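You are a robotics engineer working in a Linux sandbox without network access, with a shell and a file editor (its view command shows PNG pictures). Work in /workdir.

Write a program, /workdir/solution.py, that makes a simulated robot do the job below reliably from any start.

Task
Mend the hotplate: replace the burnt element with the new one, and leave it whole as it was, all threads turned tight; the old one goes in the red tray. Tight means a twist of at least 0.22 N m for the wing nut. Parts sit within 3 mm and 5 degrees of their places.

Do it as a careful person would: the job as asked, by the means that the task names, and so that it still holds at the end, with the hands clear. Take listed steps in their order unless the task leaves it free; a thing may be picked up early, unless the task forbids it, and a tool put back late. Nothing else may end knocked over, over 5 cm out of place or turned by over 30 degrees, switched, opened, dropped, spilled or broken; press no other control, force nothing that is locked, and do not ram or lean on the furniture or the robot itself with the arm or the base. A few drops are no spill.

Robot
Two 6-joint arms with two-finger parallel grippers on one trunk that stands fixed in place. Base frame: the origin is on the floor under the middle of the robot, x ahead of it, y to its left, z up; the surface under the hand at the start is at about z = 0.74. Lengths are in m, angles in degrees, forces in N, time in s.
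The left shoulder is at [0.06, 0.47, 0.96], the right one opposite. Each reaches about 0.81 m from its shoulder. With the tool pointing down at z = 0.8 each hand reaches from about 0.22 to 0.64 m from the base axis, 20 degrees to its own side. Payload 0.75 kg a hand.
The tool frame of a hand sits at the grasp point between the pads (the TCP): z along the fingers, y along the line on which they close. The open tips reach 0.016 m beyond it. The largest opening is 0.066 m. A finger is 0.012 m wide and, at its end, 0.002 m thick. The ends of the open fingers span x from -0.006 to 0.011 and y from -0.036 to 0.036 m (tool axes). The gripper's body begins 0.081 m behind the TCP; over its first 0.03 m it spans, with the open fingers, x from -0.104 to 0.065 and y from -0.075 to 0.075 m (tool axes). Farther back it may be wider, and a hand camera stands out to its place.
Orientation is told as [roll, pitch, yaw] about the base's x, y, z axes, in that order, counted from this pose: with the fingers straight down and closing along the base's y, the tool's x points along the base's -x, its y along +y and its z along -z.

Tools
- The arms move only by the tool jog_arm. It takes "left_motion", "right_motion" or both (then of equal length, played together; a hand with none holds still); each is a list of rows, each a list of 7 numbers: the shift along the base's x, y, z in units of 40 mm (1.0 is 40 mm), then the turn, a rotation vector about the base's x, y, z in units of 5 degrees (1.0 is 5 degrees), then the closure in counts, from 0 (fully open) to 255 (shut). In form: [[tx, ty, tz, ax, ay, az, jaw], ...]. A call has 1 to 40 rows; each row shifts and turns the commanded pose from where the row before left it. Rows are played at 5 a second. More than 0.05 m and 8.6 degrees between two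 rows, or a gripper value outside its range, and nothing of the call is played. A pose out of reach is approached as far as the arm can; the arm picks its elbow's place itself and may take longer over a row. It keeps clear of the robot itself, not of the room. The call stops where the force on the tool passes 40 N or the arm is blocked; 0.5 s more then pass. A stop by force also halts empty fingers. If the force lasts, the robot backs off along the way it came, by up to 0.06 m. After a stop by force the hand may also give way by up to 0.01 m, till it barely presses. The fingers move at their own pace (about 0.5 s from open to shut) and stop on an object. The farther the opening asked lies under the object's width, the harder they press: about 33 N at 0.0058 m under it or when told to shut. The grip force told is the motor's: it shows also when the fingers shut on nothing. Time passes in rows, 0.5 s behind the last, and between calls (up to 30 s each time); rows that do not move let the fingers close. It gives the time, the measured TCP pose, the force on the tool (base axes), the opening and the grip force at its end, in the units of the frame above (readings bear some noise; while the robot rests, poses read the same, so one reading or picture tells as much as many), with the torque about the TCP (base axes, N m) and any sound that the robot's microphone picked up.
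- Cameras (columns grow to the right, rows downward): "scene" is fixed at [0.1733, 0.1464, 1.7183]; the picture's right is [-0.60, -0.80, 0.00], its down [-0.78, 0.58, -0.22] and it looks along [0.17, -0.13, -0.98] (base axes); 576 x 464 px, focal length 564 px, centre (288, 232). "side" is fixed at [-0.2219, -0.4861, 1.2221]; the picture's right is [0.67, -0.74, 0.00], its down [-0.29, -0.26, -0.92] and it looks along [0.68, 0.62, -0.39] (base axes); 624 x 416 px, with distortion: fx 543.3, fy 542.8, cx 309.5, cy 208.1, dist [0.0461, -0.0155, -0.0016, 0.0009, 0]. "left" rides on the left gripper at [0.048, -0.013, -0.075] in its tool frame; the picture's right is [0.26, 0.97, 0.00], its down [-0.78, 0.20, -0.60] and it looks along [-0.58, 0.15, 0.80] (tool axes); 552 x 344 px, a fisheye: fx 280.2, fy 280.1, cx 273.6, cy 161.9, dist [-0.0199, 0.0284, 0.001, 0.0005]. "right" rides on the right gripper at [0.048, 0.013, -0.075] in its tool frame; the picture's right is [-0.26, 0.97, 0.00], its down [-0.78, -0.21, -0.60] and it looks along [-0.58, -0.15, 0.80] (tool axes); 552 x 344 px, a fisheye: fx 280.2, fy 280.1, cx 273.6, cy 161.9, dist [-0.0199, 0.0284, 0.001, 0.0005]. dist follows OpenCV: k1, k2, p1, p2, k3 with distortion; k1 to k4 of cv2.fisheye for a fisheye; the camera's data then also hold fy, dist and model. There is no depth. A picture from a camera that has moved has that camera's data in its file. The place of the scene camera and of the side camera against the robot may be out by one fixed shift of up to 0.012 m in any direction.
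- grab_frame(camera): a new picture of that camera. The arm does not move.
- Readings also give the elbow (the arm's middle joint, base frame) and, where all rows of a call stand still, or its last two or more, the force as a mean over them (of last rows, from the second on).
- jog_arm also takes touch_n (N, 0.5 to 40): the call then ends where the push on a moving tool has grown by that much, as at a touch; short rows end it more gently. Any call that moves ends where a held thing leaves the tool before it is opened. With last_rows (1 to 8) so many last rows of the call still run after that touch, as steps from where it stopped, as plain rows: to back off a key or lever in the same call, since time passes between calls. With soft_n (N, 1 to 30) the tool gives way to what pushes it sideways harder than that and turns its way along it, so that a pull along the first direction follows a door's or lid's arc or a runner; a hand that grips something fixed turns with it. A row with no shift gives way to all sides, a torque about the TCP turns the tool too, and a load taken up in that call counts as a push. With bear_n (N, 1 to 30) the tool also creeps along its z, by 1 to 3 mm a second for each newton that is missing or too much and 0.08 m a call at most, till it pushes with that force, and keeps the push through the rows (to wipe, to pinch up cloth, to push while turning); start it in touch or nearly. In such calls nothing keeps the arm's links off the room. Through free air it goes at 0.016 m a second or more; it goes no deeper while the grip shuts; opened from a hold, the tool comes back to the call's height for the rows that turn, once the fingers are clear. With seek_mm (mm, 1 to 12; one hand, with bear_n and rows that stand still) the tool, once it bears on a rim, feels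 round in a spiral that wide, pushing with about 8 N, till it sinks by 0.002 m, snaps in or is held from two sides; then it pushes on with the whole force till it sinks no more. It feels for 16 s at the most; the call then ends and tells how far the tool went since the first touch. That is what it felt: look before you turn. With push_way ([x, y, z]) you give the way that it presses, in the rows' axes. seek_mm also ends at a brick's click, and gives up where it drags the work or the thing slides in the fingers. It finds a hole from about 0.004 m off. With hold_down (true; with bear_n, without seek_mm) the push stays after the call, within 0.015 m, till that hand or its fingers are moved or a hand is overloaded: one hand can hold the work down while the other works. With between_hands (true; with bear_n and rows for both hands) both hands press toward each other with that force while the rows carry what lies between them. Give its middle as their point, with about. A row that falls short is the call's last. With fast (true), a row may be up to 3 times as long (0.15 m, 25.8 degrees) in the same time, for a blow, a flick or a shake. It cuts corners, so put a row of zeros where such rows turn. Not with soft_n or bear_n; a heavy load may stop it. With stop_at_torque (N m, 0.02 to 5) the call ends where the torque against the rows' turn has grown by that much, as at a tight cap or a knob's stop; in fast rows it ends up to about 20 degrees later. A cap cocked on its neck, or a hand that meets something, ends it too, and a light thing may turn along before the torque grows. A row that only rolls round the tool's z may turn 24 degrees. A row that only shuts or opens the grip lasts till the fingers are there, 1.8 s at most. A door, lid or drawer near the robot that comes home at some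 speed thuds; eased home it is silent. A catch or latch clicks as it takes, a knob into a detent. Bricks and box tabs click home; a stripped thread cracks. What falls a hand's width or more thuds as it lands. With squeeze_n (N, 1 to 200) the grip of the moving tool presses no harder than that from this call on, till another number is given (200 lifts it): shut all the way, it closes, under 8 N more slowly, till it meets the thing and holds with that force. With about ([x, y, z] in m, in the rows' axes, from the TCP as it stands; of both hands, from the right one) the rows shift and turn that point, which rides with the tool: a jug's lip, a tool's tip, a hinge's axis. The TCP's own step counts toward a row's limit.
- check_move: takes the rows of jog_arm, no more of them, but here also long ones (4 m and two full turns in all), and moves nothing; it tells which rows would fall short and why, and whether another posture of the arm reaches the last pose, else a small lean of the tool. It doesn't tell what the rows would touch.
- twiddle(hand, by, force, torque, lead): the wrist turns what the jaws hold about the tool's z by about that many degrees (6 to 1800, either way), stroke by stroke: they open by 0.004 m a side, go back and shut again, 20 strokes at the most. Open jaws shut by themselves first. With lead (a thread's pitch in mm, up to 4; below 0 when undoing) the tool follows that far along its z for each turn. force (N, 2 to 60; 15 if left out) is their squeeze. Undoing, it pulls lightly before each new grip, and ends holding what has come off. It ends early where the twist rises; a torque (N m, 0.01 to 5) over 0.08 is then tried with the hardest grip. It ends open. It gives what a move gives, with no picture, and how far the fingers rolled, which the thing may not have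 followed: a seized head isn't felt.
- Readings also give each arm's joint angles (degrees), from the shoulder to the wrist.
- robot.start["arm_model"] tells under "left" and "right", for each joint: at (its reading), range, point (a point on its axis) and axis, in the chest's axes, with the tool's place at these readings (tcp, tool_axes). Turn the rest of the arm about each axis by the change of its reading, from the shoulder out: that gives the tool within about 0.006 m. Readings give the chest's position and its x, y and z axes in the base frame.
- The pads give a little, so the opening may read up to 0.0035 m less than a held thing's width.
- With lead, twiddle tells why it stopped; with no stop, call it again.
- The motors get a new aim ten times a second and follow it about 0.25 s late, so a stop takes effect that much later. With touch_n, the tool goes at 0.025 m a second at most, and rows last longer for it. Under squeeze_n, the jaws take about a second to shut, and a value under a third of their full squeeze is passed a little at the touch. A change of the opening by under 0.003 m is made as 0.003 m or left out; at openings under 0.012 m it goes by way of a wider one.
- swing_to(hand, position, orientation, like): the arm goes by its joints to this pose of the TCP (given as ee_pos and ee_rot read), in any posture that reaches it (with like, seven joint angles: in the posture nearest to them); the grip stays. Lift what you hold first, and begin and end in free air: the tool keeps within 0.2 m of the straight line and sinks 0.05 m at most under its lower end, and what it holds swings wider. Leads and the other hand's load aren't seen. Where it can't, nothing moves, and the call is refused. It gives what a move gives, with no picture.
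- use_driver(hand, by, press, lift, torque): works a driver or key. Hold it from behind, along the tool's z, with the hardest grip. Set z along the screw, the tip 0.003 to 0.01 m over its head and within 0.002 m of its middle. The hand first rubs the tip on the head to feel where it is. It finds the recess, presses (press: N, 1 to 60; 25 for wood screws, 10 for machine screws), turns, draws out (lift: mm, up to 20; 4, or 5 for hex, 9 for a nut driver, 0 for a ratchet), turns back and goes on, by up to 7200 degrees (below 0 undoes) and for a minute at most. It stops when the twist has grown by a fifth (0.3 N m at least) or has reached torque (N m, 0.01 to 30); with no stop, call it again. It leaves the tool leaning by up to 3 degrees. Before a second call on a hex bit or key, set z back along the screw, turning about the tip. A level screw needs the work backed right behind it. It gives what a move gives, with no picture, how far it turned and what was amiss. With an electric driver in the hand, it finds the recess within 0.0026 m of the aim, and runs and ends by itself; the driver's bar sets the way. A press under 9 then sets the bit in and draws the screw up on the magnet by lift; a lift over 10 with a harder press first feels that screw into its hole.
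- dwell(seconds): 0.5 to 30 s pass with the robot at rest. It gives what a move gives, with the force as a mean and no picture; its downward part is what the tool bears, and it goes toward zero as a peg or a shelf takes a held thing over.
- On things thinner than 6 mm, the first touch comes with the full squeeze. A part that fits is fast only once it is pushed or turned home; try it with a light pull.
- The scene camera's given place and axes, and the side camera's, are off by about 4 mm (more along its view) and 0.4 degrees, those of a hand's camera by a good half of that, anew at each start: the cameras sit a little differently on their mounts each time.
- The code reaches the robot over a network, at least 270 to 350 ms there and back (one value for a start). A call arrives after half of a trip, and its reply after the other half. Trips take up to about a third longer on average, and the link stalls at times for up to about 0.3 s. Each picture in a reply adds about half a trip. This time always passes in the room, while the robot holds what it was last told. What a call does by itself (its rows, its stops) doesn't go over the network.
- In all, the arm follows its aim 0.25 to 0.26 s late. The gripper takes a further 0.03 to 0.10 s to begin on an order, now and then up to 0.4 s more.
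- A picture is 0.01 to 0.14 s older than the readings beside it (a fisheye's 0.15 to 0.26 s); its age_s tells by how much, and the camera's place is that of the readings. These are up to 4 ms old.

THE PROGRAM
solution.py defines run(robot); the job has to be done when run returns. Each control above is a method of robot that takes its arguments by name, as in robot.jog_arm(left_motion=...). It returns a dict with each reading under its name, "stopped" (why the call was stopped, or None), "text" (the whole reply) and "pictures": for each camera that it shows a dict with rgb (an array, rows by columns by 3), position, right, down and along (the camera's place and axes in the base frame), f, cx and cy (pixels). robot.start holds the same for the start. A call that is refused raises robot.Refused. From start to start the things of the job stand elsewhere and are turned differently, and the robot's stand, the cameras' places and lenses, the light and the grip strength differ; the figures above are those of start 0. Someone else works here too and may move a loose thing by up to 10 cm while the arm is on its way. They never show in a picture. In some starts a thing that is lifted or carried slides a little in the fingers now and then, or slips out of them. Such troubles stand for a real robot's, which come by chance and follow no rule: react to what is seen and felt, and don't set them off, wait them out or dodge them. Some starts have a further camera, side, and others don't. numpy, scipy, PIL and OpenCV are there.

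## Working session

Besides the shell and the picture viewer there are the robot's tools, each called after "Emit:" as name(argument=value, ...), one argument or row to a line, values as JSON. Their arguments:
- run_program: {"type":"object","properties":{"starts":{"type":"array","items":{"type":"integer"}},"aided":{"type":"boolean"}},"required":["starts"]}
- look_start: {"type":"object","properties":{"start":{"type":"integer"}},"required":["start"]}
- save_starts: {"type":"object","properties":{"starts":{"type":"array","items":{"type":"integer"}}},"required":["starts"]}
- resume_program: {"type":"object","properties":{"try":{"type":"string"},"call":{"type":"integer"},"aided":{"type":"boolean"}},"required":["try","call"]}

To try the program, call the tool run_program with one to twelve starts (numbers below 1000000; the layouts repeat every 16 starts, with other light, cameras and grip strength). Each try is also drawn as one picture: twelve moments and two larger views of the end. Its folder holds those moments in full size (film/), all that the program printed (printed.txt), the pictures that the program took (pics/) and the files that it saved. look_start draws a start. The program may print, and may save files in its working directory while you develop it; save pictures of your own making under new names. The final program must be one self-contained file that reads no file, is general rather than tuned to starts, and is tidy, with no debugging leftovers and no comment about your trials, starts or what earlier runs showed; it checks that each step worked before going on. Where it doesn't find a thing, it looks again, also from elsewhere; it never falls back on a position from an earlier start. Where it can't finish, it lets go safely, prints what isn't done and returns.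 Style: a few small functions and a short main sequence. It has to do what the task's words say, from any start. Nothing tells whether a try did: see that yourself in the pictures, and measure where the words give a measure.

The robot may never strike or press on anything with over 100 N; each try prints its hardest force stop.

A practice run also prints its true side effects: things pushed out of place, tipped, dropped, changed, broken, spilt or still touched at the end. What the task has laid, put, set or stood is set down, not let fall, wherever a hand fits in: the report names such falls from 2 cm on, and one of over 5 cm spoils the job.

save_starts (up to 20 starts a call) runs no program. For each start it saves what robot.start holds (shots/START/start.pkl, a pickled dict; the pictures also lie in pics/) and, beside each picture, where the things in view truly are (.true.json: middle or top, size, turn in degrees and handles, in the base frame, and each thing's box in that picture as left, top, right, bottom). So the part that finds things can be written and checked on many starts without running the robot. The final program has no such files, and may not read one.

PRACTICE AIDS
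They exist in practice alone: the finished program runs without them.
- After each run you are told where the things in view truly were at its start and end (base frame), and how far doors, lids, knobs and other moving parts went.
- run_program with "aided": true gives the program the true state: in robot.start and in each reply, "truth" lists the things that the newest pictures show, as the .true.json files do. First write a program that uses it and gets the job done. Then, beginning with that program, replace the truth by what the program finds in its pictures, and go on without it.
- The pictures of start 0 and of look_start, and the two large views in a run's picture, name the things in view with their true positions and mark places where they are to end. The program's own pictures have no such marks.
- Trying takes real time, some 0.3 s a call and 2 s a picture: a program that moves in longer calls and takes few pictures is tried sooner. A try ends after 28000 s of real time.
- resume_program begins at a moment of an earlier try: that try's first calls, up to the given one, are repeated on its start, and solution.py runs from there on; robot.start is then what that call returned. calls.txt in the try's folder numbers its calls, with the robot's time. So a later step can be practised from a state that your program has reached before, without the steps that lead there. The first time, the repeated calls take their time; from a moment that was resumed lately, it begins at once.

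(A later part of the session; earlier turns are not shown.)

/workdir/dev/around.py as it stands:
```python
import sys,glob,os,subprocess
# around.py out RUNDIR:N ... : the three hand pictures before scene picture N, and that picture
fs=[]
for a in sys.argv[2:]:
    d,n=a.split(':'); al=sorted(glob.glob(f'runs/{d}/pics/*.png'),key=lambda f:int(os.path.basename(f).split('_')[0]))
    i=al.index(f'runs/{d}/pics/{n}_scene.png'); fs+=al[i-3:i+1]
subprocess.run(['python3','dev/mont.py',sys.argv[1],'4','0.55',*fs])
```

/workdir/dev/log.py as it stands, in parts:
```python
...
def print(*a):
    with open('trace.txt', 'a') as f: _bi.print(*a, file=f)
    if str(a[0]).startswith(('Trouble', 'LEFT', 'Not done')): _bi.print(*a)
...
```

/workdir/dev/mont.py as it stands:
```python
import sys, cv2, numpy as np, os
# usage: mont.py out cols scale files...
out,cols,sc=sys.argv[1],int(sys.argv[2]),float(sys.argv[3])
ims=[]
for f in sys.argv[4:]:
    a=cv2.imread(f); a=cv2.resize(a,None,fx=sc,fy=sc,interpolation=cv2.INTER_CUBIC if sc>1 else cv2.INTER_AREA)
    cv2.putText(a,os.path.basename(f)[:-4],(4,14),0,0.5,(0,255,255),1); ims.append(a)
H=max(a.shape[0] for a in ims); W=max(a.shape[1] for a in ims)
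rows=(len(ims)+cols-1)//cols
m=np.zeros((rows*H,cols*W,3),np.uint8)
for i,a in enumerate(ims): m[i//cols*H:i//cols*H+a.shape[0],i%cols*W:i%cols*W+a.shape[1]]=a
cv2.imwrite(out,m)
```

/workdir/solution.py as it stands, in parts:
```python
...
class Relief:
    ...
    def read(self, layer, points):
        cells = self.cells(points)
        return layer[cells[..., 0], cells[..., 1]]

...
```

View /workdir/tmp/end44.png

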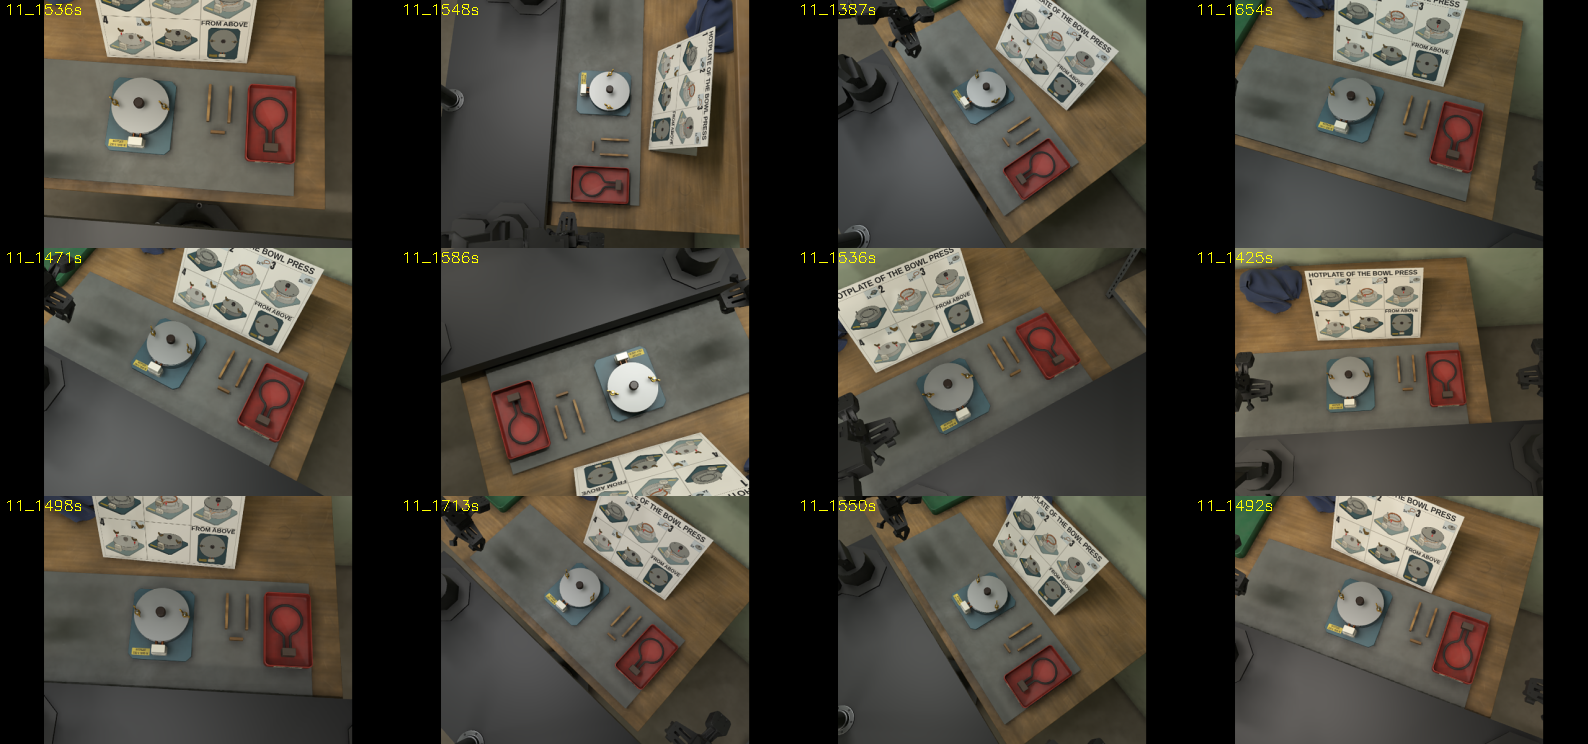

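Emit:
run_program(
  starts=[728,729,730,731,732,733,734,735,736,737,738,739],
  aided=false,
)

```text
start 728: the program ran to its end; ended at 1433 s after 797 calls; force stops 0; side effects: none; picture: runs/046_start728/film.png
truly, at the start (base frame, m): new element middle [0.496, 0.011, 0.77], turned -86.0 degrees; plate cover middle [0.49, 0.18, 0.808], turned -90.0 degrees; wing nut middle [0.49, 0.248, 0.806], turned -90.0 degrees; wing nut middle [0.49, 0.112, 0.806], turned -90.0 degrees; burnt element middle [0.459, 0.18, 0.788], turned -90.0 degrees; hot tray top [0.47, -0.187, 0.756], turned -90.0 degrees; hotplate middle [0.47, 0.18, 0.783], turned -90.0 degrees; red tray middle [0.47, -0.187, 0.767], turned -90.0 degrees; repair board middle [0.45, 0.18, 0.754], turned -90.0 degrees; hotplate leaflet middle [0.767, 0.13, 0.873], turned -102.0 degrees
truly, at the end (base frame, m): new element middle [0.46, 0.179, 0.788], turned -91.0 degrees; plate cover middle [0.491, 0.18, 0.808], turned -90.0 degrees; wing nut middle [0.491, 0.248, 0.806], turned -136.0 degrees; wing nut middle [0.49, 0.112, 0.806], turned -125.0 degrees; burnt element middle [0.471, -0.186, 0.768], turned -90.0 degrees; hot tray top [0.47, -0.187, 0.756], turned -90.0 degrees; red tray middle [0.47, -0.187, 0.767], turned -90.0 degrees; repair board middle [0.45, 0.18, 0.754], turned -90.0 degrees; hotplate middle [0.47, 0.18, 0.783], turned -90.0 degrees

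start 729: the program ran to its end; ended at 1654 s after 863 calls; force stops 0; side effects: none; picture: runs/046_start729/film.png
truly, at the start (base frame, m): new element middle [0.439, -0.14, 0.774], turned -90.0 degrees; plate cover middle [0.44, 0.08, 0.808], turned -90.0 degrees; wing nut middle [0.44, 0.148, 0.806], turned -90.0 degrees; wing nut middle [0.44, 0.012, 0.806], turned -90.0 degrees; burnt element middle [0.409, 0.08, 0.788], turned -90.0 degrees; hot tray top [0.42, -0.287, 0.756], turned -90.0 degrees; red tray middle [0.42, -0.287, 0.767], turned -90.0 degrees; hotplate middle [0.42, 0.08, 0.783], turned -90.0 degrees; repair board middle [0.4, 0.08, 0.754], turned -90.0 degrees
truly, at the end (base frame, m): new element middle [0.41, 0.079, 0.788], turned -90.0 degrees; plate cover middle [0.441, 0.079, 0.808], turned -90.0 degrees; wing nut middle [0.441, 0.147, 0.806], turned -176.0 degrees; wing nut middle [0.441, 0.011, 0.806], turned 9.0 degrees; burnt element middle [0.422, -0.286, 0.768], turned -90.0 degrees; hot tray top [0.42, -0.287, 0.756], turned -90.0 degrees; red tray middle [0.42, -0.287, 0.767], turned -90.0 degrees; hotplate middle [0.421, 0.079, 0.783], turned -90.0 degrees; repair board middle [0.4, 0.08, 0.754], turned -90.0 degrees

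start 730: the program ran to its end; ended at 1719 s after 909 calls; force stops 0; side effects: none; picture: runs/046_start730/film.png
truly, at the start (base frame, m): new element middle [0.353, -0.092, 0.77], turned -77.0 degrees; plate cover middle [0.44, 0.08, 0.808], turned -90.0 degrees; wing nut middle [0.44, 0.148, 0.806], turned -90.0 degrees; wing nut middle [0.44, 0.012, 0.806], turned -90.0 degrees; burnt element middle [0.409, 0.08, 0.788], turned -90.0 degrees; hot tray top [0.42, -0.287, 0.756], turned -90.0 degrees; hotplate middle [0.42, 0.08, 0.783], turned -90.0 degrees; repair board middle [0.4, 0.08, 0.754], turned -90.0 degrees; red tray middle [0.42, -0.287, 0.767], turned -90.0 degrees; hotplate leaflet middle [0.688, -0.023, 0.873], turned -89.0 degrees
truly, at the end (base frame, m): new element middle [0.41, 0.079, 0.788], turned -90.0 degrees; plate cover middle [0.44, 0.079, 0.808], turned -90.0 degrees; wing nut middle [0.441, 0.148, 0.806], turned -126.0 degrees; wing nut middle [0.441, 0.012, 0.806], turned 9.0 degrees; burnt element middle [0.42, -0.288, 0.768], turned -90.0 degrees; hot tray top [0.421, -0.287, 0.756], turned -90.0 degrees; red tray middle [0.421, -0.287, 0.767], turned -90.0 degrees; hotplate middle [0.421, 0.08, 0.783], turned -90.0 degrees; repair board middle [0.4, 0.08, 0.754], turned -90.0 degrees
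Trouble: the burnt element slipped out of the fingers.

start 731: the program ran to its end; ended at 1467 s after 795 calls; force stops 0; side effects: none; picture: runs/046_start731/film.png
truly, at the start (base frame, m): new element middle [0.389, -0.19, 0.774], turned -90.0 degrees; plate cover middle [0.39, 0.03, 0.808], turned -90.0 degrees; wing nut middle [0.39, 0.098, 0.806], turned -90.0 degrees; wing nut middle [0.39, -0.038, 0.806], turned -90.0 degrees; burnt element middle [0.359, 0.03, 0.788], turned -90.0 degrees; hot tray top [0.37, -0.337, 0.756], turned -90.0 degrees; hotplate middle [0.37, 0.03, 0.783], turned -90.0 degrees; repair board middle [0.35, 0.03, 0.754], turned -90.0 degrees; red tray middle [0.37, -0.337, 0.767], turned -90.0 degrees; hotplate leaflet middle [0.662, -0.021, 0.873], turned -93.0 degrees
truly, at the end (base frame, m): new element middle [0.359, 0.031, 0.788], turned -90.0 degrees; plate cover middle [0.389, 0.03, 0.808], turned -90.0 degrees; wing nut middle [0.39, 0.098, 0.806], turned -129.0 degrees; wing nut middle [0.389, -0.038, 0.806], turned 19.0 degrees; burnt element middle [0.371, -0.336, 0.768], turned -90.0 degrees; hot tray top [0.37, -0.337, 0.756], turned -90.0 degrees; red tray middle [0.37, -0.337, 0.767], turned -90.0 degrees; green tray middle [0.58, 0.692, 0.76], turned -90.0 degrees
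Trouble: the right camera does not see the new element.

start 732: the program ran to its end; ended at 1557 s after 828 calls; force stops 0; side effects: none; picture: runs/046_start732/film.png
truly, at the start (base frame, m): new element middle [0.498, -0.012, 0.774], turned 175.0 degrees; plate cover middle [0.49, 0.18, 0.808], turned -90.0 degrees; wing nut middle [0.49, 0.248, 0.806], turned -90.0 degrees; wing nut middle [0.49, 0.112, 0.806], turned -90.0 degrees; burnt element middle [0.459, 0.18, 0.788], turned -90.0 degrees; hot tray top [0.47, -0.187, 0.756], turned -90.0 degrees; red tray middle [0.47, -0.187, 0.767], turned -90.0 degrees; hotplate middle [0.47, 0.18, 0.783], turned -90.0 degrees; repair board middle [0.45, 0.18, 0.754], turned -90.0 degrees; hotplate leaflet middle [0.747, 0.098, 0.873], turned -89.0 degrees
truly, at the end (base frame, m): new element middle [0.46, 0.18, 0.788], turned -90.0 degrees; plate cover middle [0.491, 0.18, 0.808], turned -90.0 degrees; wing nut middle [0.491, 0.248, 0.806], turned -132.0 degrees; wing nut middle [0.491, 0.112, 0.806], turned -127.0 degrees; burnt element middle [0.47, -0.186, 0.768], turned -90.0 degrees; hot tray top [0.471, -0.187, 0.756], turned -90.0 degrees; red tray middle [0.471, -0.187, 0.767], turned -90.0 degrees; repair board middle [0.45, 0.18, 0.754], turned -90.0 degrees; hotplate middle [0.471, 0.18, 0.783], turned -90.0 degrees

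start 733: the program ran to its end; ended at 1438 s after 797 calls; force stops 0; side effects: none; picture: runs/046_start733/film.png
truly, at the start (base frame, m): new element middle [0.389, -0.14, 0.774], turned -90.0 degrees; plate cover middle [0.39, 0.08, 0.808], turned -90.0 degrees; wing nut middle [0.39, 0.148, 0.806], turned -90.0 degrees; wing nut middle [0.39, 0.012, 0.806], turned -90.0 degrees; burnt element middle [0.359, 0.08, 0.788], turned -90.0 degrees; hot tray top [0.37, -0.287, 0.756], turned -90.0 degrees; hotplate middle [0.37, 0.08, 0.783], turned -90.0 degrees; repair board middle [0.35, 0.08, 0.754], turned -90.0 degrees; hotplate leaflet middle [0.669, 0.06, 0.873], turned -94.0 degrees; red tray middle [0.37, -0.287, 0.767], turned -90.0 degrees
truly, at the end (base frame, m): new element middle [0.358, 0.081, 0.788], turned -90.0 degrees; plate cover middle [0.389, 0.082, 0.808], turned -90.0 degrees; wing nut middle [0.389, 0.149, 0.806], turned -132.0 degrees; wing nut middle [0.389, 0.013, 0.806], turned -128.0 degrees; burnt element middle [0.371, -0.286, 0.768], turned 90.0 degrees; hot tray top [0.37, -0.286, 0.756], turned -90.0 degrees; red tray middle [0.37, -0.286, 0.767], turned -90.0 degrees; hotplate middle [0.369, 0.081, 0.783], turned -90.0 degrees; repair board middle [0.35, 0.081, 0.754], turned -90.0 degrees

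start 734: the program ran to its end; ended at 1471 s after 832 calls; force stops 0; side effects: none; picture: runs/046_start734/film.png
truly, at the start (base frame, m): new element middle [0.439, 0.01, 0.774], turned -90.0 degrees; plate cover middle [0.44, 0.23, 0.808], turned -90.0 degrees; wing nut middle [0.44, 0.298, 0.806], turned -90.0 degrees; wing nut middle [0.44, 0.162, 0.806], turned -90.0 degrees; burnt element middle [0.409, 0.23, 0.788], turned -90.0 degrees; hot tray top [0.42, -0.137, 0.756], turned -90.0 degrees; red tray middle [0.42, -0.137, 0.767], turned -90.0 degrees; hotplate middle [0.42, 0.23, 0.783], turned -90.0 degrees; repair board middle [0.4, 0.23, 0.754], turned -90.0 degrees; hotplate leaflet middle [0.73, 0.207, 0.873], turned -80.0 degrees
truly, at the end (base frame, m): new element middle [0.409, 0.23, 0.788], turned -90.0 degrees; plate cover middle [0.441, 0.23, 0.808], turned -90.0 degrees; wing nut middle [0.44, 0.298, 0.806], turned -115.0 degrees; wing nut middle [0.44, 0.162, 0.806], turned -124.0 degrees; burnt element middle [0.418, -0.137, 0.768], turned -90.0 degrees; hot tray top [0.42, -0.137, 0.756], turned -90.0 degrees; hotplate middle [0.42, 0.231, 0.783], turned -90.0 degrees; repair board middle [0.4, 0.23, 0.754], turned -90.0 degrees; red tray middle [0.42, -0.137, 0.767], turned -90.0 degrees

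start 735: the program ran to its end; ended at 1629 s after 878 calls; force stops 0; side effects: none; picture: runs/046_start735/film.png
truly, at the start (base frame, m): new element middle [0.342, -0.097, 0.772], turned -94.0 degrees; plate cover middle [0.44, 0.13, 0.808], turned -90.0 degrees; wing nut middle [0.44, 0.198, 0.806], turned -90.0 degrees; wing nut middle [0.44, 0.062, 0.806], turned -90.0 degrees; burnt element middle [0.409, 0.13, 0.788], turned -90.0 degrees; hot tray top [0.42, -0.237, 0.756], turned -90.0 degrees; red tray middle [0.42, -0.237, 0.767], turned -90.0 degrees; hotplate middle [0.42, 0.13, 0.783], turned -90.0 degrees; repair board middle [0.4, 0.13, 0.754], turned -90.0 degrees; hotplate leaflet middle [0.697, 0.055, 0.873], turned -89.0 degrees
truly, at the end (base frame, m): new element middle [0.41, 0.129, 0.788], turned -90.0 degrees; plate cover middle [0.441, 0.129, 0.808], turned -90.0 degrees; wing nut middle [0.441, 0.197, 0.806], turned -127.0 degrees; wing nut middle [0.44, 0.061, 0.806], turned -129.0 degrees; burnt element middle [0.421, -0.236, 0.768], turned -90.0 degrees; hot tray top [0.421, -0.237, 0.756], turned -90.0 degrees; red tray middle [0.421, -0.237, 0.767], turned -90.0 degrees; hotplate middle [0.421, 0.129, 0.783], turned -90.0 degrees; repair board middle [0.4, 0.13, 0.754], turned -90.0 degrees

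start 736: the program ran to its end; ended at 1524 s after 816 calls; force stops 0; side effects: none; picture: runs/046_start736/film.png
truly, at the start (base frame, m): new element middle [0.373, -0.037, 0.774], turned -80.0 degrees; plate cover middle [0.39, 0.18, 0.808], turned -90.0 degrees; wing nut middle [0.39, 0.248, 0.806], turned -90.0 degrees; wing nut middle [0.39, 0.112, 0.806], turned -90.0 degrees; burnt element middle [0.359, 0.18, 0.788], turned -90.0 degrees; hot tray top [0.37, -0.187, 0.756], turned -90.0 degrees; hotplate middle [0.37, 0.18, 0.783], turned -90.0 degrees; repair board middle [0.35, 0.18, 0.754], turned -90.0 degrees; red tray middle [0.37, -0.187, 0.767], turned -90.0 degrees; hotplate leaflet middle [0.648, 0.064, 0.873], turned -91.0 degrees
truly, at the end (base frame, m): new element middle [0.36, 0.18, 0.788], turned -90.0 degrees; plate cover middle [0.391, 0.18, 0.808], turned -90.0 degrees; wing nut middle [0.39, 0.248, 0.806], turned -128.0 degrees; wing nut middle [0.39, 0.112, 0.806], turned 85.0 degrees; burnt element middle [0.37, -0.186, 0.768], turned -90.0 degrees; hot tray top [0.371, -0.187, 0.756], turned -90.0 degrees; hotplate middle [0.37, 0.18, 0.783], turned -90.0 degrees; repair board middle [0.35, 0.18, 0.754], turned -90.0 degrees; red tray middle [0.371, -0.187, 0.767], turned -90.0 degrees

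start 737: the program ran to its end; ended at 1557 s after 844 calls; force stops 0; side effects: none; picture: runs/046_start737/film.png
truly, at the start (base frame, m): new element middle [0.389, -0.09, 0.774], turned -90.0 degrees; plate cover middle [0.39, 0.13, 0.808], turned -90.0 degrees; wing nut middle [0.39, 0.198, 0.806], turned -90.0 degrees; wing nut middle [0.39, 0.062, 0.806], turned -90.0 degrees; burnt element middle [0.359, 0.13, 0.788], turned -90.0 degrees; hot tray top [0.37, -0.237, 0.756], turned -90.0 degrees; red tray middle [0.37, -0.237, 0.767], turned -90.0 degrees; hotplate middle [0.37, 0.13, 0.783], turned -90.0 degrees; repair board middle [0.35, 0.13, 0.754], turned -90.0 degrees; hotplate leaflet middle [0.677, 0.076, 0.873], turned -94.0 degrees
truly, at the end (base frame, m): new element middle [0.36, 0.13, 0.788], turned -90.0 degrees; plate cover middle [0.391, 0.13, 0.808], turned -90.0 degrees; wing nut middle [0.39, 0.198, 0.806], turned -137.0 degrees; wing nut middle [0.391, 0.062, 0.806], turned -144.0 degrees; burnt element middle [0.371, -0.235, 0.768], turned -90.0 degrees; hot tray top [0.37, -0.237, 0.756], turned -90.0 degrees; red tray middle [0.37, -0.237, 0.767], turned -90.0 degrees; hotplate middle [0.37, 0.13, 0.783], turned -90.0 degrees; repair board middle [0.35, 0.13, 0.754], turned -90.0 degrees

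start 738: the program ran to its end; ended at 1621 s after 875 calls; force stops 0; side effects: none; picture: runs/046_start738/film.png
truly, at the start (base frame, m): new element middle [0.355, 0.017, 0.774], turned -74.0 degrees; plate cover middle [0.39, 0.23, 0.808], turned -90.0 degrees; wing nut middle [0.39, 0.298, 0.806], turned -90.0 degrees; wing nut middle [0.39, 0.162, 0.806], turned -90.0 degrees; burnt element middle [0.359, 0.23, 0.788], turned -90.0 degrees; hot tray top [0.37, -0.137, 0.756], turned -90.0 degrees; red tray middle [0.37, -0.137, 0.767], turned -90.0 degrees; hotplate middle [0.37, 0.23, 0.783], turned -90.0 degrees; repair board middle [0.35, 0.23, 0.754], turned -90.0 degrees; hotplate leaflet middle [0.667, 0.219, 0.873], turned -91.0 degrees
truly, at the end (base frame, m): new element middle [0.36, 0.23, 0.788], turned -90.0 degrees; plate cover middle [0.39, 0.229, 0.808], turned -90.0 degrees; wing nut middle [0.39, 0.298, 0.806], turned -130.0 degrees; wing nut middle [0.39, 0.162, 0.806], turned -114.0 degrees; burnt element middle [0.37, -0.136, 0.768], turned -90.0 degrees; hot tray top [0.37, -0.137, 0.756], turned -90.0 degrees; hotplate middle [0.37, 0.23, 0.783], turned -90.0 degrees; repair board middle [0.35, 0.23, 0.754], turned -90.0 degrees; red tray middle [0.37, -0.137, 0.767], turned -90.0 degrees

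start 739: the program ran to its end; ended at 1595 s after 843 calls; force stops 0; side effects: none; picture: runs/046_start739/film.png
truly, at the start (base frame, m): new element middle [0.389, -0.04, 0.774], turned -90.0 degrees; plate cover middle [0.39, 0.18, 0.808], turned -90.0 degrees; wing nut middle [0.39, 0.248, 0.806], turned -90.0 degrees; wing nut middle [0.39, 0.112, 0.806], turned -90.0 degrees; burnt element middle [0.359, 0.18, 0.788], turned -90.0 degrees; hot tray top [0.37, -0.187, 0.756], turned -90.0 degrees; red tray middle [0.37, -0.187, 0.767], turned -90.0 degrees; hotplate middle [0.37, 0.18, 0.783], turned -90.0 degrees; repair board middle [0.35, 0.18, 0.754], turned -90.0 degrees; hotplate leaflet middle [0.66, 0.099, 0.873], turned -92.0 degrees
truly, at the end (base frame, m): new element middle [0.36, 0.179, 0.788], turned -90.0 degrees; plate cover middle [0.392, 0.178, 0.808], turned -90.0 degrees; wing nut middle [0.391, 0.247, 0.806], turned -130.0 degrees; wing nut middle [0.391, 0.111, 0.806], turned -129.0 degrees; burnt element middle [0.372, -0.186, 0.768], turned -90.0 degrees; hot tray top [0.371, -0.187, 0.756], turned -90.0 degrees; hotplate middle [0.371, 0.179, 0.783], turned -90.0 degrees; repair board middle [0.351, 0.179, 0.754], turned -90.0 degrees; red tray middle [0.371, -0.187, 0.767], turned -90.0 degrees
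```

```bash
cd /workdir && md5sum solution.py && python3 dev/mont.py tmp/end46.png 4 0.62 runs/046_start7*/film/11_*.png; for s in 730 731; do ls runs/046_start$s/pics | grep scene | sort -n | tr '\n' ' '; echo; done; ls runs/046_start732/pics | grep scene | sort -n | tr '\n' ' '
```

```text
a5d3b4a888c9568772ea4ec4ef2c56f5  solution.py
000_scene.json 000_scene.png 012_scene.json 012_scene.png 560_scene.json 560_scene.png 976_scene.json 976_scene.png 
000_scene.json 000_scene.png 011_scene.json 011_scene.png 427_scene.json 427_scene.png 858_scene.json 858_scene.png 
000_scene.json 000_scene.png 012_scene.json 012_scene.png 894_scene.json 894_scene.png 
```

View /workdir/tmp/end46.png

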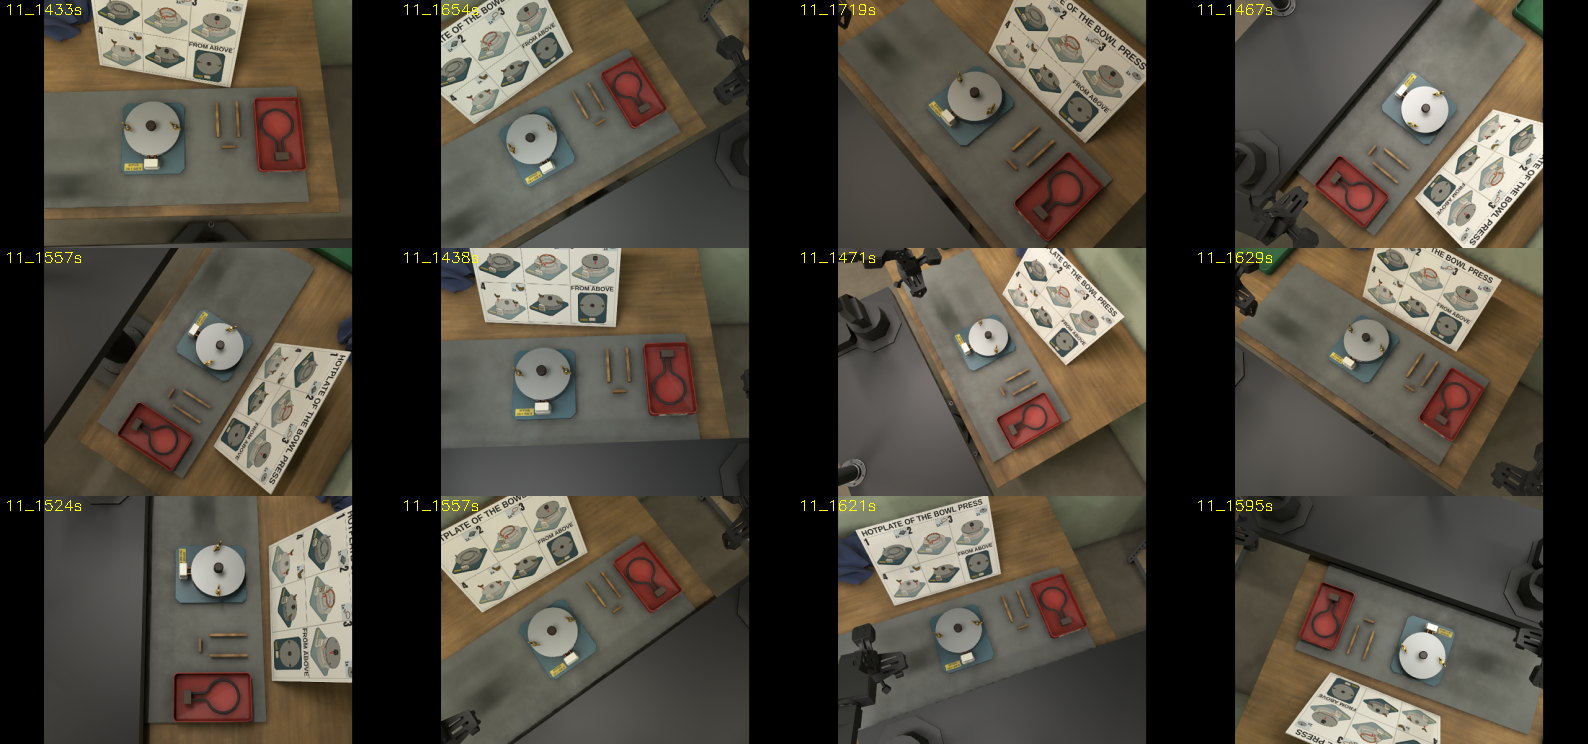

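```bash
cd /workdir && python3 dev/around.py tmp/tr46.png 046_start730:560 046_start731:427 && python3 dev/mont.py tmp/tr46b.png 2 1.0 runs/046_start731/pics/011_scene.png runs/046_start731/pics/427_scene.png
```

```text
(no output)
```

View /workdir/tmp/tr46.png

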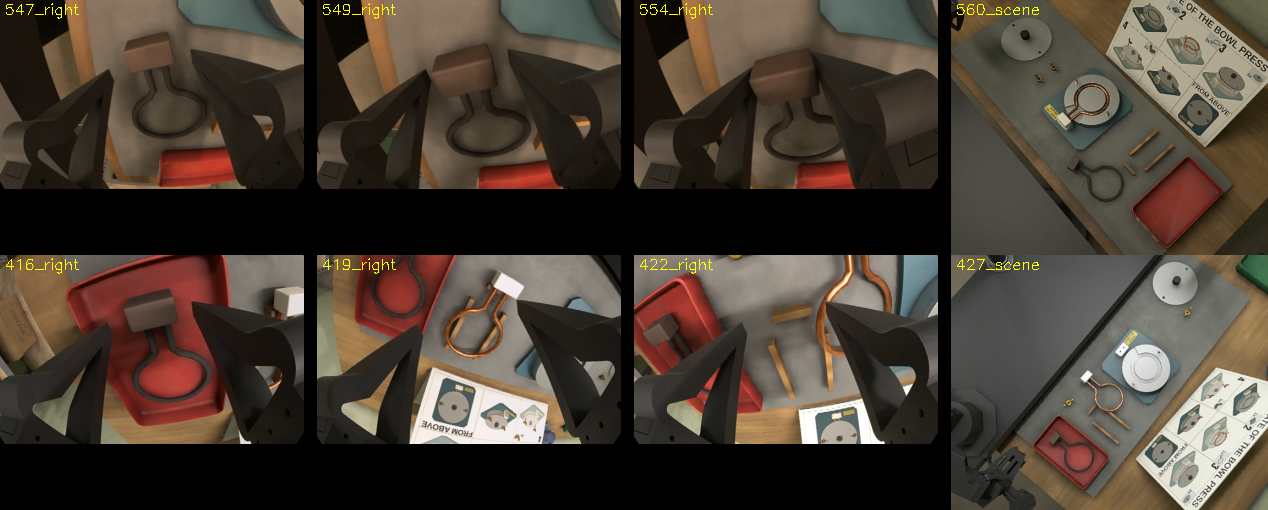

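View /workdir/tmp/tr46b.png

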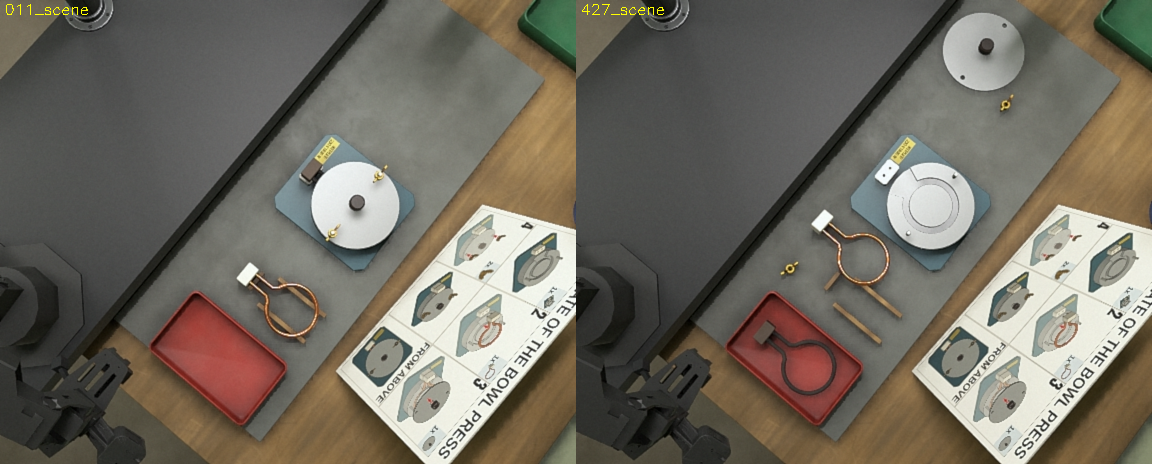

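```bash
cd /workdir && md5sum solution.py runs/046_start739/solution.py runs/044_start716/solution.py && head -24 solution.py && echo ... && grep -n -i -E "open\(|pickle|truth|aided|imread|imwrite|\.save|np\.load|todo|debug|earlier|trial|start [0-9]|run [0-9]" solution.py; echo "--- prints"; grep -n "print(" solution.py; echo "--- comments"; grep -n "#" solution.py | grep -v -- "-----" | cut -c1-170; python3 -m pyflakes solution.py 2>/dev/null; python3 -c "import ast;ast.parse(open('/workdir/solution.py').read());print('parses')"
```

```text
a5d3b4a888c9568772ea4ec4ef2c56f5  solution.py
a5d3b4a888c9568772ea4ec4ef2c56f5  runs/046_start739/solution.py
a5d3b4a888c9568772ea4ec4ef2c56f5  runs/044_start716/solution.py
"""Mends the hotplate: nuts and cover off, burnt element into the tray, new one in, cover and nuts on again."""
from collections import namedtuple
from contextlib import suppress
from copy import copy

import cv2
import numpy as np
from scipy.optimize import linprog
from scipy.spatial import ConvexHull
from scipy.spatial.transform import Rotation

MM = 0.001


# ---------------------------------------------------------------- poses (4 x 4 matrices; metres and degrees)

def pose(xyz=(0, 0, 0), turn=(0, 0, 0)):
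    """The pose at xyz, turned by a rotation vector."""
    matrix = np.eye(4)
    matrix[:3, :3] = cv2.Rodrigues(np.radians(np.array(turn, float)))[0]
    matrix[:3, 3] = xyz
    return matrix


...
--- prints
1522:            print(f'Trouble: {trouble}.')
1548:            print(f'Trouble: {trouble}.')
1564:        print(f'Not done: {step.__name__.replace("_", " ")} the {thing.name}.')
--- comments
414:# The hotplate's frame stands on the board under the cover's middle, with the socket toward -x.
415:# Cover, elements and board are drawn where they belong in that frame; nuts and tray have theirs at their feet.
469:PAD = at(z=-9 * MM)  # the tool frame, seen from the middle of the pads
479:# An element is held by its plug, or by its legs where the plug is out of reach.
484:# A toppled nut is taken by its wing tips with a corner of the fingers on the ground, leaning toward its top.
573:STIFFNESS = np.radians([160, 250, 500, 90, 110, 10])  # N m for each degree that a joint lags
576:REACH = 0.588  # of the wrist from the shoulder, short of a straight elbow
577:BODY_FRONT = 0.145  # ahead of the shoulders; no nearer does the robot let a tool come down to the bench
730:        self.drags = [0.1]  # the twists read while the wrist rolled freely
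855:        most = limit + (13 if sign > 0 else 4)  # the joints' friction reads as force, too
920:IN_HAND = [3 * MM, 0.6 * MM, 3 * MM, 2, 7, 3]  # how far off things may be: along and about their own axes
1039:            if thing.on is self.base:  # the turns made tell a nut's height better than one picture does
1169:SPARE = 18 * MM  # how much wider than a thing the fingers open
1256:    with suppress(Trouble):  # the fingers may shade it now; their opening will tell whether it is there
1358:TIGHT = 0.45  # N m over the wrist's own friction
1394:    if not on_hub(hand) or (inv(settled) @ hand.place)[0, 3] > 2 * MM:  # the round hub has pushed the tips off
1396:    hand.ease()  # while the wrist rolls, the arm creeps to wherever it is still being pulled
1461:        return  # a nut that has fallen beside the hotplate is easier to get at once the elements are out of its way
parses
```

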